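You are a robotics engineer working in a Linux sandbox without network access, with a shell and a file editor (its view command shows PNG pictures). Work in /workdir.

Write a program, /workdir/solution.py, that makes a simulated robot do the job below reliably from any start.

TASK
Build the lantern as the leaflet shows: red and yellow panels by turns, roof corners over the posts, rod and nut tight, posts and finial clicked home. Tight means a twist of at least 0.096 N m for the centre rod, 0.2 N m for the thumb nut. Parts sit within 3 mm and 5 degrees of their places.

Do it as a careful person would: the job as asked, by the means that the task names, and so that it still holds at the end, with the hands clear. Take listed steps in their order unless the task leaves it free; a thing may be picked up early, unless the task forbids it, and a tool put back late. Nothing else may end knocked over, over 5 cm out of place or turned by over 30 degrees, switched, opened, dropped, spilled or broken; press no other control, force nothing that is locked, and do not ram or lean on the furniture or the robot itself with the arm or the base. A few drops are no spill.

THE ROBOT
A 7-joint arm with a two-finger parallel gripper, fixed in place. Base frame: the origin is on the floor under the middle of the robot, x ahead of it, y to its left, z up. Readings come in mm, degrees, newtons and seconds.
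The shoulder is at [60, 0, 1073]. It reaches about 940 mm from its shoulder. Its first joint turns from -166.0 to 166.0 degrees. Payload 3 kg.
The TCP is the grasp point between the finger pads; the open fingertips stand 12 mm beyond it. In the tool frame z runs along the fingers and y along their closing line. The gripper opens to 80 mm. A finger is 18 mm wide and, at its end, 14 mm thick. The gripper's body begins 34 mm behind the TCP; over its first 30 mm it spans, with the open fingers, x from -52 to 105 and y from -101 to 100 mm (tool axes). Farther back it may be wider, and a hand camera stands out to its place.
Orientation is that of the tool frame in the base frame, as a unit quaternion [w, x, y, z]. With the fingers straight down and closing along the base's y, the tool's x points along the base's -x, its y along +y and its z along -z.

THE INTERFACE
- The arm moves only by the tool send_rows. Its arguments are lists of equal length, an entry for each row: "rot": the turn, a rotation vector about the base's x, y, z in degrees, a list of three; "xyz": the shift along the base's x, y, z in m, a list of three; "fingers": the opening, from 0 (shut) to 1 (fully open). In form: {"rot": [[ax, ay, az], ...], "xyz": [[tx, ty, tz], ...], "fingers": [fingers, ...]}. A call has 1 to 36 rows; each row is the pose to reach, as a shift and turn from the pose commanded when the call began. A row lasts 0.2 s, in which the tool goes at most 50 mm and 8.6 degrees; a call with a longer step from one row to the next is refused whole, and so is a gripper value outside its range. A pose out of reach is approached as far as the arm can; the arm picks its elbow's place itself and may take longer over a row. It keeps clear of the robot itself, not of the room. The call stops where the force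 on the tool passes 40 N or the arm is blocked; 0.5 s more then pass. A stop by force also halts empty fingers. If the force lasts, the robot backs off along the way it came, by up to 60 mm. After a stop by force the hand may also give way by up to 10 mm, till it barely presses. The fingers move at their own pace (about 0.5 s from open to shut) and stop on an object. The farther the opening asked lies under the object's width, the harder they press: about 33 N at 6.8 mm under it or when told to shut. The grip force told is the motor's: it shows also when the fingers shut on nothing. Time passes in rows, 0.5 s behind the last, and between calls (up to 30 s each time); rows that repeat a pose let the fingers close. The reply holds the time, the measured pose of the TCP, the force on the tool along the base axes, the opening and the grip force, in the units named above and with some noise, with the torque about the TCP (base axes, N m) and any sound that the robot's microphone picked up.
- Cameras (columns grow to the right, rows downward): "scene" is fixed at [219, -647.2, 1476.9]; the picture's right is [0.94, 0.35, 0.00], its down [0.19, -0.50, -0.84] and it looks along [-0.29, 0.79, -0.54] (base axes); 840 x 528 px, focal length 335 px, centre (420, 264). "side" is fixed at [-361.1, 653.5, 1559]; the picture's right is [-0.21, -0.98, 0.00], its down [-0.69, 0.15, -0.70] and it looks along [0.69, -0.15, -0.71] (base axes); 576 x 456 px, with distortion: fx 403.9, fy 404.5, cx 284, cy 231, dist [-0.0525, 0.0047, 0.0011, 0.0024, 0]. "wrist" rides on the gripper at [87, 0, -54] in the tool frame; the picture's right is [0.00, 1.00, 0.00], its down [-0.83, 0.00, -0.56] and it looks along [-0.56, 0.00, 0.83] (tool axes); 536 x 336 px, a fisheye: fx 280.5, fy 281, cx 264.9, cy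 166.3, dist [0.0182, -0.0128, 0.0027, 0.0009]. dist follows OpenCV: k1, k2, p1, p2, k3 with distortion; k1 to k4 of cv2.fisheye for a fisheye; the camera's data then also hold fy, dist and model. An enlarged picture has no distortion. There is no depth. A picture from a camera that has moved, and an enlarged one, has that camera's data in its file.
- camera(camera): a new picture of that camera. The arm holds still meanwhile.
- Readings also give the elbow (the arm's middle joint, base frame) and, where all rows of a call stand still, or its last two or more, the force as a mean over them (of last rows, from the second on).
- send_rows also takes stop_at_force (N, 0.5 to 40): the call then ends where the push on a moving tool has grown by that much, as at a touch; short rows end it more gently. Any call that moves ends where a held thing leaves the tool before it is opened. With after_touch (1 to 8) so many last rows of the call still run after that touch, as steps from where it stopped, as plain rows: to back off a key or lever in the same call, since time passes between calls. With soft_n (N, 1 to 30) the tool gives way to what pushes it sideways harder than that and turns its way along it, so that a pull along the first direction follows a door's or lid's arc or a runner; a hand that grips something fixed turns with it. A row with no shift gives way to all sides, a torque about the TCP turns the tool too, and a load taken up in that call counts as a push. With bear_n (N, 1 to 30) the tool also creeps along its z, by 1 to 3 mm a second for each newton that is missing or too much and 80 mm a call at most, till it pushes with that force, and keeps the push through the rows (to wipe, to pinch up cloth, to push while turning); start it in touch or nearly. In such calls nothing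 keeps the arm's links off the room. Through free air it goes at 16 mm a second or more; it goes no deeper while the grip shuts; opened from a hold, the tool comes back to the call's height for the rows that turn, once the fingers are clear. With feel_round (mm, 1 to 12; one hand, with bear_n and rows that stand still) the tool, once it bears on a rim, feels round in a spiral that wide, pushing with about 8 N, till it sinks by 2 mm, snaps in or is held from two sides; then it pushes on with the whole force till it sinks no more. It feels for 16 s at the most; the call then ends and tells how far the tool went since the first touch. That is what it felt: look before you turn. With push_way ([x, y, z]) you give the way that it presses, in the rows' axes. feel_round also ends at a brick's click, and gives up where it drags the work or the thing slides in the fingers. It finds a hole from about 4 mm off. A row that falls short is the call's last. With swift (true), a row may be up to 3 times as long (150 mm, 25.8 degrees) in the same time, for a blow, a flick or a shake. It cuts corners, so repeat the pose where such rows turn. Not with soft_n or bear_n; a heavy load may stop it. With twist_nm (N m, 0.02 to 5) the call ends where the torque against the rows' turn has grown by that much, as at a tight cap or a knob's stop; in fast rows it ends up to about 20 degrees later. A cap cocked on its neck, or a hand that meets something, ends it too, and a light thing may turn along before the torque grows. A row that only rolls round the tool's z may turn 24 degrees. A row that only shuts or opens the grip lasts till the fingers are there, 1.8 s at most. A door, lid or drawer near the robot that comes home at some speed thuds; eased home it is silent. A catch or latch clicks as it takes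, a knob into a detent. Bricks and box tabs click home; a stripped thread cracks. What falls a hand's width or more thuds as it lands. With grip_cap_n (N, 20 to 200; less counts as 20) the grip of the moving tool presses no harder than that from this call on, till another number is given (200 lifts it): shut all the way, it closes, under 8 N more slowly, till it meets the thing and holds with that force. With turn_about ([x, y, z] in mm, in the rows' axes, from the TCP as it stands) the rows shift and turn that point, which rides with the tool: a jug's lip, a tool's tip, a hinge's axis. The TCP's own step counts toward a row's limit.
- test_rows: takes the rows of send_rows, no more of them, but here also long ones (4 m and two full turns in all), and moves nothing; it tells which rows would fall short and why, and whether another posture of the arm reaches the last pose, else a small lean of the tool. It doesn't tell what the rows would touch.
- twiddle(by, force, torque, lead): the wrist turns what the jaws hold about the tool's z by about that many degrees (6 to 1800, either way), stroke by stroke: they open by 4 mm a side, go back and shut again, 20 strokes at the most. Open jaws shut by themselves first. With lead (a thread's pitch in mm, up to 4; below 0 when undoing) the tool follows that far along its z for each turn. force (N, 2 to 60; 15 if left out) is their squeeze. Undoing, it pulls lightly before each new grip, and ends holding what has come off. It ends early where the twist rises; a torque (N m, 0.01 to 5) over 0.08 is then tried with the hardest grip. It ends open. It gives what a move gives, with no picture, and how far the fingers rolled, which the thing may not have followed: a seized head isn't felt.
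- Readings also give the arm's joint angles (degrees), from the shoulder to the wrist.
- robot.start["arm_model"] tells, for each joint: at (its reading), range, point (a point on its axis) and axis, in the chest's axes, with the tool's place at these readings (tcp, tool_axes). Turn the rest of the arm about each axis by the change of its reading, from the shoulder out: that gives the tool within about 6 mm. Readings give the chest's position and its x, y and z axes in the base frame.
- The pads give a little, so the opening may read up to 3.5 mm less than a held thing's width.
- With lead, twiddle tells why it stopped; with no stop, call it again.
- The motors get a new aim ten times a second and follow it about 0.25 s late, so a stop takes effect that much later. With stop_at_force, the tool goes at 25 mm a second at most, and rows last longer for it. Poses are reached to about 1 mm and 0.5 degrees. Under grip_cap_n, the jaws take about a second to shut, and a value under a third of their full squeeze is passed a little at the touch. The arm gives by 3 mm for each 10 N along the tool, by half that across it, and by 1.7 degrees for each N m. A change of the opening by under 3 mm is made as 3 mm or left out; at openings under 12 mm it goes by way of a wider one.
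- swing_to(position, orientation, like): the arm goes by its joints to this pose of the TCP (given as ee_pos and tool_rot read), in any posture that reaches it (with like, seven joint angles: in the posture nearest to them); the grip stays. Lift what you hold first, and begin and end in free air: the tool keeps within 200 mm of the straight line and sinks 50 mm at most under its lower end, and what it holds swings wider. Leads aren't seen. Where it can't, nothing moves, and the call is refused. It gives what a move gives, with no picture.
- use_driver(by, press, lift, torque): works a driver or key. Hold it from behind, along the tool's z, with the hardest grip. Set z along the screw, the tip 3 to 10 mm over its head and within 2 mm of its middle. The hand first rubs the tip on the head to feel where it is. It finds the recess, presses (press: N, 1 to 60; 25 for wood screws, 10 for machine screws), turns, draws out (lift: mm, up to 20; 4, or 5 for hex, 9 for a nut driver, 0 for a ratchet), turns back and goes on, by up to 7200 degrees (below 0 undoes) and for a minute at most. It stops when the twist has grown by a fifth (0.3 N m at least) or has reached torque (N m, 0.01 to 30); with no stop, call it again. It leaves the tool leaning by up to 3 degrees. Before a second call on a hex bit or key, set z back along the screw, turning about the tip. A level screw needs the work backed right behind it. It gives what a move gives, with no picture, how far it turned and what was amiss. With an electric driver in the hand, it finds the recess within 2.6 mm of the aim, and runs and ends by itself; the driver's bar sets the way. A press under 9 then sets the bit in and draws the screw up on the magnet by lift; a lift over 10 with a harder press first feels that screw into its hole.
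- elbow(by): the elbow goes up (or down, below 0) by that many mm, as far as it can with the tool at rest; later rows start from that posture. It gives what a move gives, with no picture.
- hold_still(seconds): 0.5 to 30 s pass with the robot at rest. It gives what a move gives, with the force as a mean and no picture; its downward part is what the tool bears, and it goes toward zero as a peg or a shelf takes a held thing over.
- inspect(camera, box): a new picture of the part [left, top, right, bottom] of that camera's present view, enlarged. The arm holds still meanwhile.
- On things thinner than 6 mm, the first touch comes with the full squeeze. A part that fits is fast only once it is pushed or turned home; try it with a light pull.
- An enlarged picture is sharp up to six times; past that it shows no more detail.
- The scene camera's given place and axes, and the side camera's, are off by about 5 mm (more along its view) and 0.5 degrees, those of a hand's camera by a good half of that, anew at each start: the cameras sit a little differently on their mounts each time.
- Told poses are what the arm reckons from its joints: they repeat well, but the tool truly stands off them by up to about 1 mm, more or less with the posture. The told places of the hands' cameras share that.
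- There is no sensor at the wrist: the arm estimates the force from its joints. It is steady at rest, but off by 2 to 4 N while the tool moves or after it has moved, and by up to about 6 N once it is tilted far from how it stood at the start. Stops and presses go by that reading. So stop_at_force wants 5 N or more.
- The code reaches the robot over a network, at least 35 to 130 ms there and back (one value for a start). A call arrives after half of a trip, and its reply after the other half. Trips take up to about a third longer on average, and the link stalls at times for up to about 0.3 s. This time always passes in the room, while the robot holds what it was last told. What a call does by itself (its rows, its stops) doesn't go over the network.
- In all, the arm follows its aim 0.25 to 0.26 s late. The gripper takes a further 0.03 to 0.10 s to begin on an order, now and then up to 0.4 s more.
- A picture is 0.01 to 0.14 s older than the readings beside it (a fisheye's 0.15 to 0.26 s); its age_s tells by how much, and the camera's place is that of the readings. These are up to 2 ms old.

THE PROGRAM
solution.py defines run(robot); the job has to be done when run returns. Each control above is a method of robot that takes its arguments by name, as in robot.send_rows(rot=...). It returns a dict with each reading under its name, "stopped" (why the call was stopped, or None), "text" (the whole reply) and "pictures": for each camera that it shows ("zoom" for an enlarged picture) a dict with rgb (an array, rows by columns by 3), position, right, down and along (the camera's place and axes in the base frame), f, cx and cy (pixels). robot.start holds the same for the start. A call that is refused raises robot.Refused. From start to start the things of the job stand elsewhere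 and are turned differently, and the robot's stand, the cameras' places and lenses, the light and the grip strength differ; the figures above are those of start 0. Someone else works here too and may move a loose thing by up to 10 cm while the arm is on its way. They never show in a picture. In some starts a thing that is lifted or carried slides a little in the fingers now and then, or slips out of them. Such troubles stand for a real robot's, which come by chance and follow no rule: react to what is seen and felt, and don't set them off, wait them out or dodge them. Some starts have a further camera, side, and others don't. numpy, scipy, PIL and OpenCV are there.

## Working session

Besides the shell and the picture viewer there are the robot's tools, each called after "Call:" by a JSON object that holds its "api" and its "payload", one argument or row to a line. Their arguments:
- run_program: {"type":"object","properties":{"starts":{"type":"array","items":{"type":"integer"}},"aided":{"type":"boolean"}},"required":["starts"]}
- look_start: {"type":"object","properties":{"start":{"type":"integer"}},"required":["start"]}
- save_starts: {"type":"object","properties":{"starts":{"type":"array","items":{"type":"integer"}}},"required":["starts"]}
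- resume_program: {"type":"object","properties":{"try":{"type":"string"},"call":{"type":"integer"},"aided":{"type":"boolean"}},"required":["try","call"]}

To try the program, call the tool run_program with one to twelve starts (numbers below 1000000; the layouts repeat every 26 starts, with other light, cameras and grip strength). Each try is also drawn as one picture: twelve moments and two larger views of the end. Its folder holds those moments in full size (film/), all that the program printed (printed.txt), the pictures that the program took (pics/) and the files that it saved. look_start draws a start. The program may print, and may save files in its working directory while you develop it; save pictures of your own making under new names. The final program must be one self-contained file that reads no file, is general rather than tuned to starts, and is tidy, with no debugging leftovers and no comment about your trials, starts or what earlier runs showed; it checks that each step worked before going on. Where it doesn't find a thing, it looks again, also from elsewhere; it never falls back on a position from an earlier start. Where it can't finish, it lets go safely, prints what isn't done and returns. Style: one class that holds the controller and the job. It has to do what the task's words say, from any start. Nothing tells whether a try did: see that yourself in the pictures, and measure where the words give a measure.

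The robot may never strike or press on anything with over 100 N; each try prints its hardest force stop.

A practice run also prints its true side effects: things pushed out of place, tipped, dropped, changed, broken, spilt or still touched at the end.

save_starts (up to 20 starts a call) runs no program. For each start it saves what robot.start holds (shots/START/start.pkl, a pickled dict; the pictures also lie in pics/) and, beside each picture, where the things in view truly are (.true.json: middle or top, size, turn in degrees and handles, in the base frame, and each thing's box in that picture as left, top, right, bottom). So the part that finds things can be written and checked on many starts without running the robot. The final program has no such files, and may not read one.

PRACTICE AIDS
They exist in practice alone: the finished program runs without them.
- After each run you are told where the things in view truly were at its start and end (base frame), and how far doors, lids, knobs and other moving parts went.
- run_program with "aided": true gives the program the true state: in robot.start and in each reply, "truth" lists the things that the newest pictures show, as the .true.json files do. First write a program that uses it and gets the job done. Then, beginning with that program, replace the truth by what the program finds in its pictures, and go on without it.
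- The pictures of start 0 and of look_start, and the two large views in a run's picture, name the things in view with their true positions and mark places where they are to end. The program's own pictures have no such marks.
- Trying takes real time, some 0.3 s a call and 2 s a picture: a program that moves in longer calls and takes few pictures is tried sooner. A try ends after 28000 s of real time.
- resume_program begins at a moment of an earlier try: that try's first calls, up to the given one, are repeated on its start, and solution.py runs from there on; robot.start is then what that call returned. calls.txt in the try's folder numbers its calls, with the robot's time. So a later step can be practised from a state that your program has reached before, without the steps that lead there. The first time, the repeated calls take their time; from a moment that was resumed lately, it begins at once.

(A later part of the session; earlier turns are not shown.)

```bash
cd /workdir && cat src/d_class.py
```

```text
# ---------------------------------------------------------------- the robot and the job

UPPER_ARM = 327.0
FOREARM = 393.0
FULL_STRETCH = 715.0
LEAST_STRETCH = 330.0
LEAST_RADIUS = 300.0
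LAST_JOINT_MIDDLE = -45.0
# What is looked for on the table, with the match that counts as a find. The hand keeps clear of the leaflet's stand.
LEAST_SCORE = {"leaflet": 0.45, "roof": 0.45, "frame": 0.45, "post row": 0.4, "panel row": 0.35,
               "rod": 0.4, "lamp": 0.45, "nut": 0.5, "finial": 0.5}


class LanternBuilder:
    """Drives the arm and builds the lantern. A step that goes wrong raises RuntimeError."""

    def __init__(self, robot):
        self.robot = robot
        self.shoulder = np.add(robot.start["chest position"], robot.start["arm_model"]["point"][1])
        self.mount = np.eye(4)
        self.cast = np.zeros(2)
        self.table = None
        self.base = None
        self.spots = []
        self.things = []
        self.racks = []
        self.felt = []
        self.held = None
        self.hold = None
        self.way = None
        self.origin = None
        self.roof_grip = None
        self.roof_allowance = 0.5  # The nut drags the roof round a little as it comes tight.
        self.clicked = False
        self.no_thread = False
        self.troubles = 0
        self.dice = np.random.default_rng(0)
        self.to_do = [kind for kind, seats in STEPS for _ in seats]
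        self.read(robot.start)
        self.aim = self.tool
        self.opening = 80.0
        self.wide_view = self.view_of(robot.start["pictures"]["wrist"])

    # ------------------------------------------------------------ moving

    def read(self, reply):
        w, x, y, z = reply["tool_rot"]
        self.tool = pose(reply["ee_pos"], Rotation.from_quat([x, y, z, w]).as_rotvec(degrees=True))
        self.width, self.joints = reply["gripper_width"], reply["joint angles"]
        self.clicked = self.clicked or any(sound in (reply.get("heard") or "") for sound in ("snap", "click"))
        self.reply = reply
        return reply

    def rows(self, poses):
        return dict(rot=[turn_of(goal @ inv(self.aim)).tolist() for goal in poses],
                    xyz=[((goal - self.aim)[:3, 3] / 1000).tolist() for goal in poses],
                    fingers=[float(np.clip(self.opening / 80, 0, 1))] * len(poses))

    def send(self, poses, **options):
        """Sends the tool through the poses. False where it was stopped or fell short."""
        for first in range(0, len(poses), 21):
            chunk = poses[first:first + 21]
            reply = self.read(self.robot.send_rows(**self.rows(chunk), **options))
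            if reply["stopped"] or "short" in reply["text"]:
                self.aim = self.tool
                if self.held and "left the tool" in reply["text"]:
                    self.lose()
                return False
            self.aim = chunk[-1]
        return True

    def lose(self):
        """Notes that the held part has gone from the fingers; it is taken to be right below them."""
        part, self.held, where = self.held, None, self.tool @ self.hold
        part.pose = raised(where, self.table + TRAY_HEIGHT - moved(where, part.model.skin)[:, 2].min())
        self.opening = self.way.width + 10
        raise RuntimeError(f"the {part.kind} slipped out of the fingers")

    def posture(self, tool):
        """The tool's turn about the vertical from straight ahead of the arm, and its lean."""
        relative = spin(-bearing(tool[:3, 3] - self.shoulder)) @ tool @ inv(hand_pose((0, 0, 0)))
        *_, z, w = Rotation.from_matrix(relative[:3, :3]).as_quat()
        yaw = (2 * np.degrees(np.arctan2(z, w)) + 135) % 360 - 135
        return np.array([*turn_of(relative @ spin(-yaw))[:2], yaw])

    def path(self, start, goal, step=40.0, turn_step=7.0):
        """Poses along a straight line, turning the way that keeps the last joint in its range."""
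        first, last = self.posture(start), self.posture(goal)
        way = (goal - start)[:3, 3]
        line_points = start[:3, 3] - self.shoulder + np.linspace(0, 1, 11)[:, None] * way
        sweep = 10 * np.abs(np.diff(bearing(line_points.T))).max()
        count = int(max(norm(way) / step, (norm(last - first) + sweep) / turn_step)) + 1
        poses = []
        for share in np.arange(1, count + 1) / count:
            at, (*lean, yaw) = start[:3, 3] + share * way, first + share * (last - first)
            outward = pose(at, (0, 0, bearing(at - self.shoulder)))
            poses.append(outward @ pose(turn=(*lean, 0)) @ hand_pose((0, 0, 0), yaw))
        return poses

    def move(self, goal, step=40.0, **options):
        return self.send(self.path(self.aim, goal, step) + [goal], **options)

    def grip(self, opening):
        self.opening = opening
        self.send([self.aim] * 4)

    def climb(self, height):
        """Goes straight up toward a height, leaning the fingers outward where the wrist needs it."""
        for _ in range(int((height - self.aim[2, 3]) / 50)):
            across = heading(bearing(self.aim[:3, 3] - self.shoulder) - 90)
            leaning = (turned(self.aim, self.aim[:3, 3], lean * across) for lean in (0, 8, 16, 24))
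            steps = (self.in_reach(raised(tool, 50)) for tool in leaning)
            step = next((step for step in steps if self.can_pass([step])), None)
            if step is None:
                return
            self.move(step, 15, stop_at_force=12)

    def unwind(self, thoroughly=True):
        """Over many moves the joints wind up against each other; this swings them back, high up."""
        _, _, upper_arm, _, forearm, wrist, _ = self.joints
        if abs(upper_arm) > 70 or thoroughly and (abs(upper_arm) > 45 or abs(forearm) > 75 or wrist < 0):
            azimuth = bearing(self.tool[:3, 3] - self.shoulder)
            goal = self.high_pose(azimuth)
            if self.can_pass(self.route(goal)):
                self.travel(goal)
            else:
                self.climb(goal[2, 3])
            x, y, z, w = Rotation.from_matrix(goal[:3, :3]).as_quat()
            self.read(self.robot.swing_to(position=goal[:3, 3].tolist(), orientation=[w, x, y, z],
                                          like=[azimuth, -15, 0, 120, 0, 75, 0]))
            self.aim = self.tool

    def stretch(self, tool):
        """How far the wrist is from the shoulder."""
        arm = (tool[:3, 3] - self.shoulder) @ tool[:3, :3]
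        return np.hypot(arm[2] - WRIST_HEIGHT, norm(arm[:2]) - WRIST_OFFSET)

    def cramped(self, tool):
        """Whether the wrist is too near the robot's own column."""
        return norm((moved(tool, -WRIST_HEIGHT * UP) - self.shoulder)[:2]) < LEAST_RADIUS

    def in_reach(self, tool):
        """The pose, drawn toward the robot or away from it as far as the arm needs."""
        outward = 3 * heading(bearing(tool[:3, 3] - self.shoulder))
        while self.stretch(tool) > FULL_STRETCH and norm(tool[:2, 3] - self.shoulder[:2]) > 400:
            tool = pose(-outward) @ tool
        while self.cramped(tool):
            tool = pose(outward) @ tool
        return tool

    def can_pass(self, waypoints):
        """Whether the arm's joints can follow the waypoints from where it is."""
        poses = [step for start, goal in zip([self.aim, *waypoints], waypoints)
                 for step in self.path(start, goal, 400, 60)]
        return "would fall short" not in self.robot.test_rows(**self.rows(poses[:36]))

    # ------------------------------------------------------------ keeping clear

    def solids(self, *without):
        """The racks and all things but those named and the one held."""
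        things = [thing for thing in self.things if not any(thing is other for other in (*without, self.held))]
        return self.racks + solids_of(things)

    @staticmethod
    def clearance(points, solids, ground=-np.inf, most=30.0):
        """How far the points keep from the solids and from the ground, up to a limit."""
        low, high = points.min(0) - most, points.max(0) + most
        least = min(most, low[2] + most - ground)
        for solid in solids:
            middle, extent = solid[0][:3, 3], np.abs(solid[0][:3, :3]) @ solid[1]
            if (middle + extent > low).all() and (middle - extent < high).all():
                near = points[(np.abs(points - middle) < extent + most).all(1)]
                least = min(least, distances(near, [solid]).min(initial=most))
        return least

    def wrist_room(self, tool, solids):
        """How far the wrist keeps from the solids. It stands out from the tool's axis toward the raised elbow."""
        arm, span = moved(tool, -WRIST_HEIGHT * UP) - self.shoulder, min(self.stretch(tool), FULL_STRETCH)
        slope = np.degrees(np.arccos((span ** 2 + FOREARM ** 2 - UPPER_ARM ** 2) / (2 * span * FOREARM))) + 12
        forearm = moved(pose(turn=slope * unit(np.cross(UP, arm))), arm) @ tool[:3, :3]
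        centres = moved(tool @ spin(bearing(-forearm)), WRIST_BALLS)
        return self.clearance(centres, solids, most=30 + WRIST_RADIUS) - WRIST_RADIUS

    def above_things(self, tool):
        """The pose, raised as far as the empty hand needs to be well clear."""
        while self.clearance(moved(tool, hand_skin(80)), self.solids(), self.table) < 25:
            tool = self.in_reach(raised(tool, 15))
        return tool

    def route(self, goal):
        """Waypoints to the goal through free air: straight, or else over the things, as low as may be."""
        load = hand_skin(max(self.opening, self.width))
        if self.held:
            load = np.vstack([load, moved(self.hold, self.held.model.skin)])
        solids, ground = self.solids(), self.table + TRAY_HEIGHT

        def room(tool):
            return min(self.clearance(moved(tool, load), solids, ground), self.wrist_room(tool, solids))

        def clear(start, end, margin):
            return all(room(tool) >= margin for tool in self.path(start, end, 12))

        start = self.aim
        if clear(start, goal, 18):
            return [goal]
        for margin in (8, 2, -2):
            for height in np.arange(max(start[2, 3], goal[2, 3]), self.table + 520, 20):
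                up, over = (self.in_reach(raised(end, height - end[2, 3])) for end in (start, goal))
                if (min(room(up), room(over)) >= 18 and clear(start, up, min(margin, room(start) - 1))
                        and clear(over, goal, min(margin, room(goal) - 1)) and clear(up, over, 18)):
                    return [up, over, goal]
        raise RuntimeError("there is no clear way")

    def travel(self, goal):
        """Goes to the goal through free air. With a part, or after trouble, it goes down among the things by feel."""
        waypoints = self.route(goal) if self.table else [goal]
        if (self.held or self.troubles) and len(waypoints) > 1 and waypoints[-2][2, 3] > goal[2, 3] + 5:
            self.pass_through(waypoints[:-1])
            if not self.move(goal, 10, stop_at_force=12):
                raise RuntimeError(f"the {self.held.kind if self.held else 'hand'} met something")
        else:
            self.pass_through(waypoints)

    def pass_through(self, waypoints):
        goal = waypoints[-1]
        poses = [step for start, end in zip([self.aim, *waypoints], waypoints)
                 for step in [*self.path(start, end), end]]
        if not self.send(poses + [goal]):
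            raise RuntimeError("the arm did not get through")
        if norm((self.tool - goal)[:3, 3]) > 1.5 or norm(turn_of(self.tool @ inv(goal))) > 1:
            self.aim = self.tool
            self.move(goal)

    def stances(self, part, where, grasp, rise, opening, best_yaw=20, slack=0):
        """The usable tool poses for a grasp of the part at a pose, as (cost, spin), best first."""
        solids, options = self.solids(part), []
        ground = min(moved(where, part.model.skin)[:, 2].min(), self.table + TRAY_HEIGHT)
        for angle in part.model.spins:
            tool = where @ spin(angle) @ grasp
            lean_side, lean_out, yaw = self.posture(tool)
            stretch = max(self.stretch(tool), self.stretch(raised(tool, rise))) - slack
            lean = np.hypot(lean_side, lean_out) - slack
            too_near = self.stretch(tool) < LEAST_STRETCH or (self.cramped(tool) and not slack)
            if too_near or stretch > FULL_STRETCH or lean > 80 or not -105 < yaw < 195:
                continue
            hand = moved(tool, hand_skin(opening))
            room = min(self.clearance(hand, solids), self.wrist_room(tool, solids)) + slack
            for height in (25, 50, 80, 120):
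                if self.troubles and room > 1.5:
                    room = min(room, self.clearance(hand + height * UP, solids) + slack)
            arm_room = self.clearance(moved(tool, ARM_SKIN), [], ground) + slack
            if room > 1.5 and arm_room > 8 and moved(tool, skin(fingers(opening), 30))[:, 2].min() + slack > ground:
                strain = 3 * ramp(stretch, 685, FULL_STRETCH) + abs(yaw - best_yaw) / 100
                doubt = 6 - self.clearance(hand, self.felt, most=12) / 2
                options.append((40 / min(room, 15) + 40 / arm_room + strain + doubt, angle))
        return sorted(options)

    # ------------------------------------------------------------ looking

    def view_of(self, picture):
        axes = Rotation.from_matrix(np.stack([picture["right"], picture["down"], picture["along"]], 1))
        self.tool[:3, :3] = axes.as_matrix() @ LENS[:3, :3].T
        image = cv2.GaussianBlur(picture["rgb"].astype(np.float32), (0, 0), 0.8)
        return SimpleNamespace(
            tool=self.tool, camera=self.tool @ LENS @ self.mount, cast=self.cast, image=image, edges=edge_field(image),
            focal=np.array([picture["f"], picture.get("fy", picture["f"])]),
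            centre=np.array([picture["cx"], picture["cy"]]) - 0.5,
            fisheye=picture["dist"] if picture.get("model") == "fisheye" else None,
            hand=placed(self.tool, fingers(self.width) + PALM[:1]))

    def look(self):
        return self.view_of(self.robot.camera(camera="wrist")["pictures"]["wrist"])

    def look_at(self, points, margin=8.0):
        """An enlarged picture of the points, with a margin in mm."""
        wide = SimpleNamespace(**{**vars(self.wide_view), "camera": self.tool @ LENS @ self.mount})
        size = np.array(wide.image.shape[1::-1])
        pixels = np.clip(project(wide, points), 0, size)
        scale = wide.focal[0] / norm(points.mean(0) - wide.camera[:3, 3])
        span = int(max(np.ptp(pixels, axis=0).max() + 2 * margin * scale, 95 * scale, 60))
        if span > size.min():
            return self.look()
        corner = np.clip((pixels.min(0) + pixels.max(0) - span) / 2, 0, size - span).astype(int)
        reply = self.robot.inspect(camera="wrist", box=[*corner.tolist(), *(corner + span).tolist()])
        return self.view_of(reply["pictures"]["zoom"])

    def viewpoint(self, target, yaw, lean, distance):
        """The pose from which the camera has the target in the middle; yaw is from straight ahead."""
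        tool = hand_pose(target, bearing(target - self.shoulder) + yaw, lean)
        return self.in_reach(tool @ pose(-moved(LENS, (0, -0.07 * distance, distance))))

    def fit(self, views, thing, start, spread, parts=(), **options):
        """The pose near the start, in the views, of a thing or of a whole made of these parts."""
        others = self.solids(thing, *parts)
        if self.held and self.held is not thing:
            others += placed(self.tool @ self.hold, self.held.model.solids)
        return fit_outline(views, thing.model, start, spread, others=others, **options)

    def colour_maps(self, kind, views, without):
        """Where the views show the colour of a kind of thing, other than on things that are known."""
        colour = SHAPES[kind].colour
        alike = [thing for thing in self.things if thing is not without and thing.model.colour in colour
                 and (self.troubles or thing.kind != "leaflet")]
        return likeness(views, colour, solids_of(alike))

    def search(self, kind, views, rests, places, spread, without=None, hints=()):
        """The best match for a kind of thing in the views: in one of the rests at one of the places, or near a hint."""
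        model, maps = SHAPES[kind], self.colour_maps(kind, views, without)
        best = SimpleNamespace(kind=kind, model=model, pose=None, seat=None, score=0.0)
        for start in [*hints, *colour_places(maps, model, rests, places, 12)]:
            others = self.solids(without) + (placed(start, model.rack) if without is None else [])
            found = fit_outline(views, model, start, spread, pose(moved(start, model.middle)), others)
            inside, around = (colour_share(maps, moved(found.pose, p)) for p in (model.inside, model.around))
            score = found.support * (inside - 0.5 * around) * ramp(found.seen, 0.1, 0.35)
            if score > best.score:
                best.pose, best.score = found.pose, score
        return best

    def high_pose(self, azimuth, radius=400.0, lean=5.0):
        height = self.table + 430 if self.table else self.shoulder[2] + 100
        return hand_pose(self.shoulder * (1, 1, 0) + radius * heading(azimuth) + height * UP, azimuth, lean)

    def overview(self, *where):
        self.travel(self.high_pose(*where))
        return self.look()

    def floor_plan(self, step):
        """A grid of all places that the arm could get at."""
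        places = grid(950, step)
        return places[norm(places, axis=1) > 330] + self.shoulder * (1, 1, 0)

    def table_places(self, views, centre, reach):
        """The places within reach of a point that the views show on the table top."""
        places = self.floor_plan(4)
        places = places[norm(places[:, :2] - centre[:2], axis=1) < reach]
        circle = 40 * heading(np.arange(0, 360, 45)) + self.table * UP
        return places[colour_share(likeness(views, "warm"), places[:, None] + circle) > 0.35]

    def bare_places(self, views):
        """The places on the table top that no known thing covers."""
        places = self.table_places(views, self.base.pose[:3, 3], 640)
        return places[distances(places + (self.table + 12) * UP, solids_of(self.things)) > 0]

    def find_base(self):
        """Sweeps round from where the hand is till the base shows, and measures it."""
        self.things = []
        here = np.clip(np.round(bearing(self.tool[:3, 3] - self.shoulder) / 30) * 30, 0, 60)
        rests = [pose(height * UP, (0, 0, angle)) for angle in range(0, 60, 12)
                 for height in self.shoulder[2] - np.arange(220, 450, 16)]
        views = [self.overview(here)]
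        for azimuth in sorted({30, 60, 0, 90, -30, -60} - {here}, key=lambda a: abs(a - (here + 35) / 2)):
            views.append(self.overview(azimuth))
            base = self.search("base", views, rests, self.floor_plan(10), (8, 8, 8, 0, 0, 5))
            if base.score > 0.45:
                self.base, self.table, base.seat = base, base.pose[2, 3], np.eye(4)
                self.things.append(base)
                return self.calibrate()
        raise RuntimeError("the base was not found")

    def calibrate(self):
        """Looks at the base from all sides to learn how the camera sits on the hand."""
        views, top = [], moved(self.base.pose, BASE_HEIGHT * UP)
        for yaw, lean in ((-90, 0), (0, -25), (0, 0), (0, 20), (90, 0), (180, 0)):
            self.travel(self.viewpoint(top, yaw, lean, 250 + 2 * max(lean, 0)))
            views.append(self.look_at(moved(self.base.pose, self.base.model.edges[:, :3])))
        for _ in range(4):
            rough = max((self.fit(views, self.base, raised(self.base.pose, height), (5, 5, 5, 0, 0, 2),
                                  mount_spread=(2.5, 2.5, 2.5, 0.4, 0.4, 0.4)) for height in (0, -7, 7, -14, 14)),
                        key=lambda found: found.support)
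            self.base.pose = rough.pose
            if rough.support > 0.78:
                break
        for view in views:
            view.camera = view.camera @ rough.mount
        fine = self.fit(views, self.base, rough.pose, (2, 2, 2, 0, 0, 1), mount_spread=(1, 1, 1, 0.3, 0.3, 0.3))
        if fine.support < 0.78:
            raise RuntimeError("the base could not be measured")
        self.base.pose, self.table, self.mount = fine.pose, fine.pose[2, 3], self.mount @ rough.mount @ fine.mount
        facing = pose(self.base.pose[:3, 3], (0, 0, self.ahead()))
        self.spots = [facing @ pose((-150, y, 0)) for y in (0, -45, 45, -90, 90)]

    def ahead(self):
        return bearing(self.base.pose[:3, 3] - self.shoulder)

    def table_view(self, side, lean=5.0):
        """A wide view of the table, from so many degrees beside the base."""
        distance = apart(self.base.pose, pose(self.shoulder))
        return self.overview(self.ahead() + side, distance - (180 - abs(side) if lean > 0 else 100), lean)

    def survey(self, kinds):
        """Finds the things of these kinds, with further views where one doesn't show."""
        views = [self.table_view(side) for side in (33, 0, -27)]
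        if len(self.things) == 1:
            wood = project(views[1], moved(self.base.pose, self.base.model.inside * 0.5 + 20 * UP))
            wood_tint = np.median(sample(tint(views[1].image), wood[None])[0], 0)
            self.cast[:] = np.clip(wood_tint - (0.45, 0.24), -0.12, 0.12)
        further = [15, -15, 48, -42]
        for kind in kinds:
            spread = (15, 15, 2, 0, 0, 4) if kind == "leaflet" else (5, 5, 1, 0, 0, 2 if "row" in kind else 6)
            thing = self.search(kind, views, self.rests(kind), self.bare_places(views), spread)
            while thing.score < LEAST_SCORE[kind] and further:
                views.append(self.table_view(further.pop(0), -5))
                thing = self.search(kind, views, self.rests(kind), self.bare_places(views), spread)
            if thing.score >= LEAST_SCORE[kind]:
                self.racks += placed(thing.pose, thing.model.rack)
                self.things += self.unracked(thing, views) if "row" in kind else [thing]

    def rests(self, kind):
        """The ways in which a kind of thing is laid out."""
        tray = (self.table + TRAY_HEIGHT) * UP
        if kind == "leaflet":
            return [pose((self.table + 2) * UP, (0, 0, self.ahead() + a)) @ pose(turn=(0, -60, 0))
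                    for a in range(-40, 41, 8)]
        if kind == "finial":
            lying = [pose(height * UP, (0, tilt, 0)) @ pose(-SHAPES[kind].middle)
                     for tilt, height in ((83, 11), (60, 8.3))]
            return [pose(tray)] + [pose(tray, (0, 0, angle)) @ rest for angle in range(0, 360, 30) for rest in lying]
        if "row" in kind:
            return [pose(tray, (0, 0, self.ahead() + angle)) for angle in range(-30, 31, 3)]
        spins = SHAPES[kind].spins
        angles = [0] if spins is ROUND else range(0, spins[1], 6)
        return [pose(tray + (6.5 if kind == "frame" else 0) * UP, (0, 0, angle)) for angle in angles]

    def unracked(self, row, views):
        """The six parts of a row."""
        parts = []
        for place in ROW:
            kind, where = "post", row.pose @ pose(place)
            if row.kind == "panel row":
                top = moved(where, [(x, 0, z) for x in range(-20, 21, 8) for z in (120, 125, 130)])
                kind = max(("red", "yellow"), key=lambda colour: colour_share(likeness(views, colour), top)) + " panel"
            parts.append(SimpleNamespace(kind=kind, model=SHAPES[kind], pose=where, seat=None))
        return parts
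```

```bash
cd /workdir && cat src/e_job.py
```

```text
    # ------------------------------------------------------------ picking and carrying

    def loose(self, kind):
        return [thing for thing in self.things if thing.kind == kind and thing.seat is None]

    def look_round(self, centre, radius, distance):
        """Views of a round piece of the table from three sides, taken one by one as they are wanted."""
        for yaw, lean in ((-30, -8), (50, -8), (10, 25)):
            yaw += self.dice.uniform(-30, 30) * (self.troubles > 1)
            self.travel(self.above_things(self.viewpoint(centre, yaw, lean, distance)))
            yield self.look_at(centre + radius * np.vstack([np.eye(3), -np.eye(3)]))

    def best_match(self, part, views, places, hints=()):
        """The best match for a loose part over the places: on a tray, on the table, or however it may have fallen."""
        rests = [raised(rest, -drop) for rest in self.rests(part.kind) for drop in (0, TRAY_HEIGHT)]
        resting = self.search(part.kind, views, rests, places, (3, 3, 1, 1, 1, 6), part)
        leaflet = solids_of(thing for thing in self.things if thing.kind == "leaflet")
        cloud = colour_cloud(self.colour_maps(part.kind, views, part), places + self.table * UP)
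        cloud = cloud[(distances(cloud, self.solids(part)) > 0) & (distances(cloud, leaflet) > 20)][:2500]
        tumbled = attitudes(part.model, HANDLING[part.kind].topples)
        fallen = self.search(part.kind, views, tumbled, cloud, (3, 3, 3, 4, 4, 4), part, hints)
        return fallen if fallen.score > resting.score + 0.04 else resting

    def settle(self, part, views, start):
        """The best fit of a part. Most likely it stands or lies level, but it may also be tilted
        otherwise than it seemed, lie farther along, or lie the other way round."""
        middle, axes = moved(start, part.model.middle), np.vstack([start[:3, :3].T, -start[:3, :3].T])
        upmost, across = axes[axes[:, 2].argmax()], unit(np.cross(UP, start[:3, 2]))
        level = turned(start, middle, np.degrees(np.cross(upmost, UP)) * (upmost[2] > 0.996))
        fits = [(0.06, self.fit(views, part, level, (1.5, 1.5, 1, 0.3, 0.3, 2), about=pose(middle)))]
        starts = [start]
        if tilt_of(start) > 10:
            starts += [turned(start, middle, angle * across) for angle in (-24, -12, 12, 24, 180)]
        if self.troubles:
            starts += [one @ pose(share * part.model.middle)
                       for one in starts[::5] for share in (-0.3, -0.15, 0.15, 0.3)]
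        fits += [(0, self.fit(views, part, one, (2, 2, 3, 3, 3, 3), about=pose(middle))) for one in starts]
        for _ in range(20 if self.troubles else 0):
            best = max(fits, key=lambda entry: entry[0] + entry[1].support)[1].pose
            hop = pose(self.dice.normal(0, 4, 3)) @ turned(best, middle, self.dice.normal(0, 9, 3))
            fits.append((0, self.fit(views, part, hop, (2, 2, 3, 3, 3, 3), about=pose(middle))))
        return max(fits, key=lambda entry: entry[0] + entry[1].support)[1]

    def measure_loose(self, part, where):
        """Looks closely for a loose part at about this pose and measures it. False where it isn't there."""
        centre, lean = moved(where, part.model.middle), 1.5 * HANDLING[part.kind].racked
        looks = self.look_round(centre, part.model.radius + (25 if self.troubles else 12), 250)
        views = [next(looks), next(looks)]
        places = grid(12, 3) + centre * (1, 1, 0)
        found = self.search(part.kind, views, self.rests(part.kind), places, (3, 3, 1, lean, lean, 6), part)
        if self.troubles or found.score < 0.45:
            views += looks
            found = self.best_match(part, views, grid(24, 3) + centre * (1, 1, 0), [where])
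        if found.score < 0.25:
            return False
        found = self.settle(part, views, found.pose)
        if found.support < 0.55:
            return False
        part.pose = found.pose
        if HANDLING[part.kind].topples == 90 and tilt_of(part.pose) > 90:
            part.pose = end_over_end(part)
        return True

    def locate(self, part):
        """Finds a loose part anew: where it was, or else ever farther round."""
        if self.measure_loose(part, part.pose):
            return
        centre, refuted = moved(part.pose, part.model.middle), []
        for reach, distance in ((130, 330), (330, 430), (900, None)):
            if distance:
                views = list(self.look_round(centre, reach + part.model.radius, distance))
            else:
                views = [self.table_view(side, -5) for side in (42, 21, 0, -19, -38)]
            places = self.table_places(views, centre, reach)
            for _ in range(2):
                found = self.best_match(part, views, places[distances(places, refuted) > 0])
                if found.score < 0.2:
                    break
                if self.measure_loose(part, found.pose):
                    return
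                refuted.append(drum(25, -1, 1, moved(found.pose, part.model.middle) * (1, 1, 0)))
        raise RuntimeError(f"the {part.kind} was not found")

    def seatings(self, part, way, where, grasp, slack):
        """The ways to turn the part, where it is to go, that leave the hand room, as (cost, spin)."""
        return self.stances(part, where, grasp, way.hover, way.width + 8, 140 if way.twist else 20, slack)

    def plan(self, part, way, goals):
        """A spin and a grasp of the part that suit both where it is and one of the goals, and that goal."""
        for slack in (0, 2):
            options = []
            for cost, grasp in way.grasps:
                picks = self.stances(part, part.pose, grasp, way.lift, way.width + way.spare, slack=slack)[:4]
                cost += self.dice.uniform(0, 3 * max(self.troubles - 1, 0))
                for goal in goals if picks else []:
                    options += [(cost + a + b, grasp, pick, goal @ spin(put))
                                for b, put in self.seatings(part, way, goal, grasp, slack)[:8] for a, pick in picks]
            for _, grasp, pick, goal in sorted(options, key=lambda option: option[0])[:50]:
                there, home = part.pose @ spin(pick) @ grasp, goal @ grasp
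                lifted = raised(there, way.lift)
                if self.can_pass([lifted, there, lifted, raised(home, way.hover), raised(home, -5)]):
                    return spin(pick), grasp, goal
        return None

    def pick(self, part, way, turn, grasp):
        """Takes the part and lifts it; the hand comes and goes as steeply as the fingers' faces allow.
        Where the fingers land on a low edge beside it time and again, they take it from that height."""
        self.way, self.opening = way, way.width + way.spare
        closing = (part.pose @ turn @ grasp)[:3, 1]
        up = unit(UP - closing[2] * closing)
        self.travel(self.in_reach(pose(50 * up) @ part.pose @ turn @ grasp))
        view = self.look_at(moved(part.pose, part.model.skin))
        lean = 0.6 if way.racked else 0.1
        found = self.fit([view], part, part.pose, (2, 2, 0.3, lean, lean, 1.5))
        if found.support < 0.45:
            raise RuntimeError(f"the {part.kind} is not where it was")
        part.pose = self.origin = found.pose @ turn
        there = part.pose @ grasp
        self.move(pose(30 * up) @ there)
        if self.move(there, stop_at_force=12) and way.dip:
            self.move(raised(there, -way.dip), 0.7, stop_at_force=7)
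        short = self.tool[2, 3] - there[2, 3]
        if short > 3 + TRAY_HEIGHT * bool(self.felt):
            self.felt += placed(there, fingers(self.opening)[::2])
            self.move(pose(30 * up) @ there)
            raise RuntimeError(f"the fingers met something at the {part.kind}")
        if short > 3:
            there = pose(self.tool[:3, 3] - there[:3, 3]) @ there
            self.move(there)
        self.grip(0)
        self.held, self.hold, self.clicked = part, inv(self.tool) @ part.pose, False
        self.hold[1, 3] -= moved(self.hold, grasp[:3, 3])[1]
        self.check_grip()
        if not self.move(pose(way.lift * up) @ there, 15, stop_at_force=20):
            raise RuntimeError(f"the {part.kind} is stuck")
        self.check_grip()
        self.felt = []

    def check_grip(self):
        width = self.way.width
        if self.width < 1.5:
            self.lose()
        if not max(width - 4, width / 2) < self.width < width + 2.5:
            raise RuntimeError(f"the {self.held.kind} is badly held")

    def measure_hold(self):
        """Measures how the held part sits in the fingers, where it may have slid or turned."""
        self.check_grip()
        part, held, tall = self.held, self.tool @ self.hold, self.held.model.middle[2] > 60
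        views = [self.look_at(moved(held, part.model.skin), 12)]
        if tall:
            views.append(self.look_at(held[None, :3, 3]))
        turns = [(0, angle, 0) for angle in (0, -5, 5, -10, 10, -16, 16, -23, 23)]
        turns += [(0, 0, angle) for angle in (-9, 9, -18, 18) if part.kind == "roof"]
        spread = (1.5, 0.4, 3, 0.3, 2, 4 if part.kind == "roof" else 0.3)

        def merit(found):
            change = inv(self.tool) @ found.pose @ inv(self.hold)
            shift = change[:3, 3] @ self.hold[:3, :3]
            return found.support - 0.006 * (norm(turn_of(change)) + norm(shift * (1, 1, 0.6)))

        fits = []
        for slide in (0, 7, 14, 21) if tall else (0, 4, 8):
            starts = [self.tool @ pose(turn=turn) @ self.hold @ pose(-slide * UP) for turn in turns]
            fits += [self.fit(views, part, start, spread, about=self.tool) for start in starts]
            best = max(fits, key=merit)
            if merit(best) > 0.92:
                break
        if best.support < 0.5:
            raise RuntimeError(f"the {part.kind} has shifted in the fingers")
        part.pose, self.hold = best.pose, inv(self.tool) @ best.pose

    def free_spots(self, part, rests):
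        """The poses in which the part could rest on the bare table before the base."""
        goals = [spot @ rest for spot in self.spots for rest in rests]
        return [goal for goal in goals if self.clearance(moved(goal, part.model.skin), self.solids(part)) > 18]

    def put_down(self, where):
        """Lowers the held part by feel till it stands at about this pose, lets go and draws back."""
        there = where @ inv(self.hold)
        if apart(there, self.tool) > 1.5 or norm(turn_of(there @ inv(self.tool))) > 1:
            self.travel(raised(there, 45))
        self.move(raised(there, -35), 2, stop_at_force=8)
        self.check_grip()
        self.held.pose, self.held = where, None
        self.grip(self.way.width + 12)
        self.move(self.aim @ pose(-45 * UP), 15)

    def handy_spots(self, part, regrasp):
        """The poses on the table that are best for what is to follow the regrasp."""
        goals, way = self.free_spots(part, regrasp.rests), regrasp.then
        if way is None:
            return goals
        costs = [min((cost + extra for extra, grasp in way.grasps[::3]
                      for cost, _ in self.stances(part, goal, grasp, way.lift, way.width + way.spare)), default=np.inf)
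                 for goal in goals]
        return [goals[k] for k in np.argsort(costs)[:6] if costs[k] < np.inf]

    def reposition(self, part, regrasp, goals):
        """Takes the part and puts it down in one of the poses. False where the arm finds no way."""
        choice = self.plan(part, regrasp.way, goals)
        if choice is None:
            return False
        turn, grasp, goal = choice
        self.pick(part, regrasp.way, turn, grasp)
        if part.kind in PANELS and tilt_of(goal) < 5:
            self.travel(raised(goal @ inv(self.hold), 45))
            self.measure_hold()
        self.put_down(goal)
        return True

    def rescue(self, part):
        """Brings a part that has fallen over a step nearer to standing upright in the clear."""
        ends = [part.pose, end_over_end(part)] if HANDLING[part.kind].topples == 90 else [part.pose]
        for regrasp in RESCUES.get(part.kind, []):
            goals = self.handy_spots(part, regrasp)
            for part.pose in ends:
                if self.reposition(part, regrasp, goals):
                    return
        self.nudge(part)

    def pushes(self, part):
        """The ways to push a part along the ground toward free room, as (cost, the tool's pose, its shift)."""
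        points, middle = moved(part.pose, part.model.skin), moved(part.pose, part.model.middle)
        solids = self.solids(part)
        tip = SimpleNamespace(model=SimpleNamespace(spins=range(0, 360, 30), skin=np.zeros((1, 3))))
        for angle, length in product(bearing(part.pose[:3, 2]) + np.arange(0, 360, 45), (80, 40)):
            track = pose((*middle[:2], points[:, 2].min()), (0, 0, angle))
            ahead = heading(angle)
            rooms = [self.clearance(points + share * length * ahead, solids) for share in (0.3, 0.6, 1)]
            end = moved(inv(self.spots[0]) @ track, (length, 0, 0))
            if min(rooms) < -2 or end[0] < -20:
                continue
            merit = rooms[-1] / 3 - norm(end) / 25 + self.dice.uniform(0, 3)
            along, across, _ = moved(inv(track), points).T
            for side, (extra, grasp) in product((0, -7, 7), PUSHERS):
                start = track @ pose((along[np.abs(across - side) < 16].min() - 22, side, 0))
                for cost, turn in self.stances(tip, start, grasp, 50, 0):
                    yield cost + extra + abs(side) / 7 - merit, start @ spin(turn) @ grasp, (length + 10) * ahead

    def nudge(self, part):
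        """Pushes a part that can't be taken where it lies, with the fingers shut."""
        solids = self.solids(part)
        for _, start, shift in sorted(self.pushes(part), key=lambda push: push[0]):
            end = pose(shift) @ start
            rooms = (min(self.clearance(moved(tool, hand_skin(0)), solids), self.wrist_room(tool, solids))
                     for tool in self.path(start, end, 8) + self.path(end, raised(end, 150), 20))
            if all(room > 1.5 for room in rooms) and self.can_pass([raised(start, 50), start, end, raised(end, 50)]):
                self.grip(0)
                self.travel(raised(start, 50))
                if self.move(start, stop_at_force=8):
                    self.move(end, stop_at_force=14)
                    self.move(pose(-4 * unit(shift)) @ self.aim)
                    part.pose = pose((self.aim - start)[:3, 3]) @ part.pose
                return self.rise(50)
        raise RuntimeError(f"the arm finds no way to take the {part.kind}")

    def turn_over(self, part):
        """Stands the nut, which lies upside down, on its rim and lays it down on its other face."""
        self.locate(part)
        part.pose = end_over_end(part)
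        on_rim = self.reposition(part, FACE_TO_RIM, self.handy_spots(part, FACE_TO_RIM))
        self.no_thread, top = False, part.pose[:3, 2]
        if on_rim:
            self.locate(part)
            if part.pose[:3, 2] @ top < 0:
                part.pose = end_over_end(part)
            self.reposition(part, RIM_TO_FACE, self.handy_spots(part, RIM_TO_FACE))

    def built(self, kinds):
        """The fitted parts of these kinds, and their model as one."""
        parts = [thing for thing in self.things if thing.kind in kinds and thing.seat is not None]
        return parts, combined([(part.model, part.seat) for part in parts])

    def measure_lantern(self, guides, spread, reach=0, least_shift=0):
        """Follows the base, and what is built on it, where it has slid. False where the guides don't show."""
        parts, model = self.built(guides)
        view = self.look_at(moved(self.base.pose, model.edges[:, :3]), 2 * spread + reach)
        whole = SimpleNamespace(kind="lantern", model=model)
        spreads = (spread, spread, 0.5, 0, 0, 0.7 * spread)
        fits = [self.fit([view], whole, pose(shift) @ self.base.pose, spreads, parts) for shift in grid(reach, 30)]
        found = max(fits, key=lambda found: found.support * ramp(found.seen, 0, 0.2))
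        if found.support < 0.5:
            return False
        if norm(moved(found.pose - self.base.pose, 50 * np.eye(3)), axis=1).max() >= least_shift:
            change = found.pose @ inv(self.base.pose)
            for thing in self.things:
                if thing.seat is not None:
                    thing.pose = change @ thing.pose
        return True

    def watch_lantern(self, way, yaw=0):
        """Looks at the lantern from high up, and finds it again if it has been moved. A big part is held
        aside meanwhile; as that view is a poor one, only a clear shift counts."""
        height = np.median(self.built(way.guides)[1].edges[:, 2])
        aside = way.aside if self.held else 0
        for _ in range(3):
            lookout = self.viewpoint(moved(self.base.pose, height * UP), yaw, -15, 480 - 1.1 * height)
            side = np.sign((self.tool - lookout)[:3, 3] @ lookout[:3, 1]) or 1
            self.travel(self.in_reach(lookout @ pose((0, side * aside, 0))))
            if self.measure_lantern(way.guides, 3, least_shift=4.5 if aside else 0):
                return
            if not self.measure_lantern(way.guides, 12, reach=120):
                break
        raise RuntimeError("the lantern was not found")

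    def suit_arm(self, seat):
        """The seat, turned so that the arm can bring the held part down on it."""
        for _, angle in self.seatings(self.held, self.way, self.base.pose @ seat, inv(self.hold), 3):
            home = self.home(seat @ spin(angle))
            if self.can_pass([raised(home, self.way.hover), raised(home, -5)]):
                return seat @ spin(angle)
        raise RuntimeError(f"the arm finds no way to fit the {self.held.kind}")

    def present(self, seat, yaw):
        """Brings the held part over its seat, measuring both. Gives the seat, turned to suit the arm."""
        part, way = self.held, self.way
        self.watch_lantern(way, yaw)
        self.measure_hold()
        seat = self.suit_arm(seat)
        self.travel(raised(self.home(seat), way.hover))
        self.check_grip()
        if not way.aside:
            if not self.measure_lantern(way.guides, 1):
                self.measure_lantern(way.guides, 2.5)
            if part.model.spins is ROUND:
                self.measure_hold()
            self.move(raised(self.home(seat), way.hover), 10, stop_at_force=12)
        return seat

    def home(self, seat):
        """The tool's pose with the held part on the seat."""
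        return self.base.pose @ seat @ inv(self.hold)
```

```bash
cd /workdir && cat src/f_steps.py src/g_run.py
```

```text
    # ------------------------------------------------------------ fitting

    def line_up(self, goal):
        """Brings the held part's foot, in free air, to where it is with the tool at the goal."""
        self.move(goal, 10)
        for _ in range(3):
            miss = ((goal - self.tool) @ self.hold)[:3, 3]
            if norm(miss[:2]) < 0.3 and abs(miss[2]) < 1:
                break
            self.move(pose(miss) @ self.aim)

    def lower(self, home, height, step=2.0, **options):
        """Aims straight down for a height above home. Gives the height that the tool reached."""
        self.move(raised(self.aim, home[2, 3] + height - self.aim[2, 3]), step, **options)
        return self.tool[2, 3] - home[2, 3]

    def rise(self, height):
        self.move(self.in_reach(raised(self.aim, height)), 15)

    def enter(self, home, gate, tries):
        """Lowers the held part past a gate; where it lands on a rim, tries close by. Gives home, moved
        to where the part went in."""
        across = unit(home[:3, 1] * (1, 1, 0))
        offsets = NEAR_TRIES[:tries, :2] * self.way.pitch @ [np.cross(UP, across), across]
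        if self.lower(home, gate + 7, 5, stop_at_force=12) > gate + 9:
            raise RuntimeError(f"the {self.held.kind} met something")
        for offset in offsets:
            shifted = pose(offset) @ home
            self.line_up(raised(shifted, gate + 6.5))
            if self.lower(shifted, gate - 2.7) < gate:
                return shifted
            self.lower(shifted, gate + 6.5, 10)
            self.check_grip()
        raise RuntimeError(f"the {self.held.kind} does not go in")

    def set_down(self, home):
        """Lowers the held part till its seat bears it."""
        height = self.lower(home, 4, 5, stop_at_force=12)
        if height < 7:
            height = self.lower(home, -4.5)
            self.lower(home, height, 10)
        if not -3 < height < 2.2:
            raise RuntimeError(f"the {self.held.kind} does not come to rest on its seat")

    def push_home(self, home):
        """Pushes the held part ever harder till it clicks, or as hard as the grip allows."""
        height = self.lower(home, 3, 4, stop_at_force=12)
        for depth in (6, 9, 12, 15):
            height = self.lower(home, -depth, 3)
            if self.clicked or self.reply["stopped"] or height < -2.5:
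                break
        self.lower(home, height, 10)
        if height > 5:
            raise RuntimeError(f"the {self.held.kind} jams")

    def press_home(self, part):
        """Presses on the top of a part with a shut finger till it clicks."""
        grasps = axial_grasps(2 * part.model.middle[2] + 10, (0, 8, -8, 16, -16), cost=0.3)
        options = [(extra + cost, spin(angle) @ grasp @ pose((0, 7, 0)))
                   for extra, grasp in grasps for cost, angle in self.stances(part, part.pose, grasp, 30, 14)]
        if not options:
            raise RuntimeError(f"the arm finds no way to press on the {part.kind}")
        start = raised(part.pose @ min(options, key=lambda option: option[0])[1], 7)
        self.grip(0)
        self.travel(raised(start, 25))
        self.move(start, stop_at_force=12)
        self.move(raised(start, -19), 1, stop_at_force=33)
        self.move(start)
        if not self.clicked:
            raise RuntimeError(f"the {part.kind} does not click")

    def stroke(self, centre, turn):
        """The tool's poses as it turns a part so far down its thread."""
        return [raised(turned(self.aim, centre, -angle * UP), -angle / 360 * THREAD_LEAD)
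                for angle in np.linspace(0, turn, int(abs(turn) / 8) + 2)]

    def start_thread(self, home):
        """Presses the held part lightly on its thread and gives it most of a turn. The thread has to bear it."""
        if self.lower(home, THREAD_LENGTH + 3, 5, stop_at_force=12) > THREAD_LENGTH + 6:
            raise RuntimeError(f"the {self.held.kind} does not get down to its thread")
        self.lower(home, THREAD_LENGTH - 4.2)
        stroke = self.stroke((self.aim @ self.hold)[:3, 3], self.posture(self.aim)[2] + 100)
        self.no_thread = self.send(stroke) and self.tool[2, 3] < self.aim[2, 3] + 1.9
        if self.no_thread:
            self.send(stroke[::-1])
            raise RuntimeError(f"the {self.held.kind} finds no thread")
        self.move(raised(self.aim, self.tool[2, 3] - self.aim[2, 3]))

    def reach_round(self, part, yaw):
        """Brings the open fingers round a part on its thread."""
        way = HANDLING[part.kind]
        top = moved(part.pose, way.grasps[0][1][:3, 3])
        grip, self.opening = hand_pose(top, bearing(top - self.shoulder) + yaw), way.width + 10
        if norm(top - self.tool[:3, 3]) > 30:
            self.travel(raised(grip, 45))
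        self.move(grip, 10)

    def loosen(self, part):
        """Turns a tight part most of a turn back."""
        self.reach_round(part, -80)
        self.grip(0)
        self.send(self.stroke(self.aim[:3, 3], -260))
        self.grip(HANDLING[part.kind].width + 10)

    def twiddle(self, part, by, torque):
        """Takes the part on its thread anew and turns it. Gives the turn, and whether the twist stopped it."""
        self.reach_round(part, 100)
        reply = self.read(self.robot.twiddle(by=by, force=30, torque=torque, lead=THREAD_LEAD))
        self.aim, self.opening = self.tool, HANDLING[part.kind].width + 10
        off_middle = self.joints[6] - LAST_JOINT_MIDDLE
        self.send([self.aim @ spin(-share * off_middle) for share in np.linspace(0, 0.25, 7)])
        above_seat = part.pose[2, 3] - (self.base.pose @ part.seat)[2, 3]
        part.pose = raised(part.pose, -min(reply["fingers rolled"] / 360 * THREAD_LEAD, above_seat))
        return reply["fingers rolled"], "twist" in (reply["stopped"] or "")

    def tighten(self, part):
        """Runs the part down its thread, then turns it till it twice stands a twist well over the least."""
        least, whole, turned = HANDLING[part.kind].twist, 360 * THREAD_LENGTH / THREAD_LEAD, 0
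        while turned < 2 * whole:
            turn, stopped = self.twiddle(part, 1800, 0.07)
            turned += max(turn, 200)
            if stopped and (turned > 0.8 * whole or turn < 60):
                break
        part.pose, stood = self.base.pose @ part.seat, 0
        for margin in (1.5, 1.5, 1.5, 1.3, 1.3, 1.15, 1.15):
            stood = stood + 1 if self.twiddle(part, 150, margin * least)[1] else 0
            if stood == 2:
                return
        raise RuntimeError(f"the {part.kind} does not get tight")

    def misplacement(self, part):
        """How far the part sits from its seat, by a picture from here; None where it doesn't show there."""
        part.pose = self.base.pose @ part.seat
        view = self.look_at(moved(part.pose, part.model.skin))
        lean = 1.2 if part.kind in PANELS else 0.4
        found = self.fit([view], part, part.pose, (0.7, 0.7, 1.5, lean, lean, 0 if part.model.spins is ROUND else 2))
        error = inv(part.pose) @ found.pose
        return (norm(error[:3, 3]), norm(turn_of(error))) if found.support > 0.42 else None

    def confirm(self, part, tolerance=3):
        """Rises from a fitted part and looks whether it sits in its place, from other sides too if in doubt."""
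        self.rise(50)
        for yaw in (None, -40, 60):
            if yaw:
                self.travel(self.above_things(self.viewpoint(moved(part.pose, part.model.middle), yaw, -20, 250)))
            error = self.misplacement(part)
            if error and error[0] < tolerance and error[1] < 4:
                return
        raise RuntimeError(f"the {part.kind} does not sit in its place")

    def roof_turn(self):
        """Measures how far the roof's corners are turned from the posts."""
        (roof,), _ = self.built(["roof"])
        for yaw in (-20, 60, 20):
            self.travel(self.above_things(self.viewpoint(roof.pose[:3, 3] - 50 * UP, yaw, 12, 360)))
            if self.measure_lantern(("base", "post"), 3):
                view = self.look_at(moved(roof.pose, roof.model.skin), 12)
                found = max((self.fit([view], roof, roof.pose @ spin(angle), (1, 1, 1, 0.3, 0.3, 2))
                             for angle in range(-25, 26, 5)), key=lambda found: found.support)
                if found.support > 0.6:
                    return turn_of(inv(roof.pose) @ found.pose)[2]
        raise RuntimeError("the roof does not sit in its place")

    def square_roof(self):
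        """Turns the loose roof by its boss till its corners are over the posts."""
        for _ in range(5):
            self.rise(50)
            error = self.roof_turn() - self.roof_allowance
            if abs(error) < 1.5:
                return
            grip, self.opening = self.base.pose @ self.roof_grip, HANDLING["roof"].width + 14
            self.travel(raised(grip, 50))
            if not self.move(grip, stop_at_force=12):
                raise RuntimeError("the fingers met something at the roof")
            self.grip(0)
            self.move(turned(grip, self.base.pose[:3, 3], -error * UP))
            self.roof_grip = inv(self.base.pose) @ self.aim
            self.grip(HANDLING["roof"].width + 14)
        raise RuntimeError("the roof does not stay square")

    def install(self, seat):
        """Takes the held part to its seat, fits it and lets go."""
        part, way = self.held, self.way
        for attempt, yaw in enumerate((0, 35, -35)):
            try:
                seat = self.present(seat, yaw)
                home = self.home(seat)
                for gate in way.gates:
                    home = self.enter(home, gate, 15 + 5 * attempt)
                (self.start_thread if way.twist else self.push_home if way.clicks else self.set_down)(home)
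                break
            except RuntimeError as trouble:
                if not self.held or attempt == 2:
                    raise
                print(f"Trying again, as {trouble}.")
                self.draw_out(seat)
                self.unwind()
        self.held, part.seat = None, seat
        part.pose = raised(self.base.pose @ seat, THREAD_LENGTH - 1 if way.twist else 0)
        if part.kind == "roof":
            self.roof_grip = inv(self.base.pose) @ self.tool
        self.grip(way.width + 10)

    def draw_out(self, seat):
        """Lifts the held part out of the lantern."""
        height = self.home(seat)[2, 3] + self.way.hover - self.aim[2, 3]
        if height > 0 and apart(self.tool @ self.hold, self.base.pose) < 100:
            self.move(raised(self.aim, height), 10)

    # ------------------------------------------------------------ the whole job

    def back_off(self, seat):
        """Puts down what is still held, opens the fingers and rises. A part out of its rack goes on the table."""
        try:
            if self.held:
                self.draw_out(seat)
                out_of_rack = self.way.racked and (self.tool @ self.hold)[2, 3] > self.origin[2, 3] + 12
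                self.put_down(self.table_seat() if out_of_rack else self.origin)
        except (RuntimeError, self.robot.Refused) as trouble:
            print(f"Letting go here, as {trouble}.")
            if self.held:
                self.lower(pose(self.table * UP), 15, 3, stop_at_force=8)
                self.held.pose, self.held, self.opening = self.tool @ self.hold, None, self.way.width + 20
        self.grip(self.opening)
        self.rise(50)

    def table_seat(self):
        """A pose on the table at which the arm can stand the held part."""
        for spot in self.free_spots(self.held, [np.eye(4)]):
            for _, angle in self.seatings(self.held, self.way, spot, inv(self.hold), 3)[:5]:
                there = spot @ spin(angle) @ inv(self.hold)
                if self.can_pass([raised(there, 45), there]):
                    return spot @ spin(angle)
        raise RuntimeError(f"there is no room to put the {self.held.kind} down")

    def fetch(self, part, seat):
        """Takes a part for its seat. It is looked for anew unless it stands untouched in its rack."""
        way = HANDLING[part.kind]
        if way.aside:
            self.watch_lantern(way)
        if self.no_thread and part.kind == "nut":
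            self.turn_over(part)
        for _ in range(5):
            if self.troubles or not way.racked:
                self.locate(part)
            choice = self.plan(part, way, [self.base.pose @ seat])
            if choice:
                return self.pick(part, way, *choice[:2])
            if self.troubles:
                self.rescue(part)
            self.troubles = max(self.troubles, 1)
            self.unwind()
        raise RuntimeError(f"the {part.kind} does not stay upright")

    def fasten(self, part):
        """Makes a part that sits on its seat fast, and checks it."""
        way = HANDLING[part.kind]
        if part.kind in ("roof", "nut"):
            self.square_roof()
        if way.twist:
            self.tighten(part)
        if way.clicks and not self.clicked:
            self.confirm(part, 6)
            self.press_home(part)
        self.confirm(part)
        turn = self.roof_turn() if part.kind == "nut" else 0
        if abs(turn) > 4:
            self.roof_allowance = np.clip(self.roof_allowance - turn / 2, -2.5, 2.5)
            self.loosen(part)
            raise RuntimeError("the roof has turned with the nut")

    def fill(self, kind, seat):
        """Gets a part of this kind into the seat."""
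        if not self.loose(kind):
            self.survey([name for name in LEAST_SCORE if name.split()[0] in kind])
        part = min(self.loose(kind), key=lambda thing: apart(thing.pose, pose(self.shoulder)), default=None)
        if part is None:
            raise RuntimeError(f"no {kind} was found")
        self.felt = []
        for attempt in range(8):
            self.troubles = attempt
            try:
                self.unwind(thoroughly=attempt > 0)
                if part.seat is None:
                    self.fetch(part, seat)
                    self.install(seat)
                return self.fasten(part)
            except (RuntimeError, self.robot.Refused) as trouble:
                print(f"Trying again, as {trouble}.")
                self.back_off(seat)
                if part.seat is not None and not self.misplacement(part):
                    part.seat = None
        raise RuntimeError(f"the {kind} could not be fitted")

    def build(self):
        for attempt in range(3):
            try:
                self.find_base()
                break
            except RuntimeError:
                if attempt == 2:
                    raise
        self.survey(LEAST_SCORE)
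        self.spots += [pose(roof.pose[:3, 3], (0, 0, self.ahead())) for roof in self.loose("roof")]
        for kind, seats in STEPS:
            for seat in sorted(seats, key=lambda seat: -apart(self.base.pose @ seat, pose(self.shoulder))):
                self.fill(kind, seat)
                self.to_do.remove(kind)
        self.rise(60)


def run(robot):
    builder = LanternBuilder(robot)
    try:
        builder.build()
        print("The lantern is built.")
    except (RuntimeError, robot.Refused) as trouble:
        print(f"Stopped, as {trouble}. Not fitted: {', '.join(builder.to_do)}.")
```

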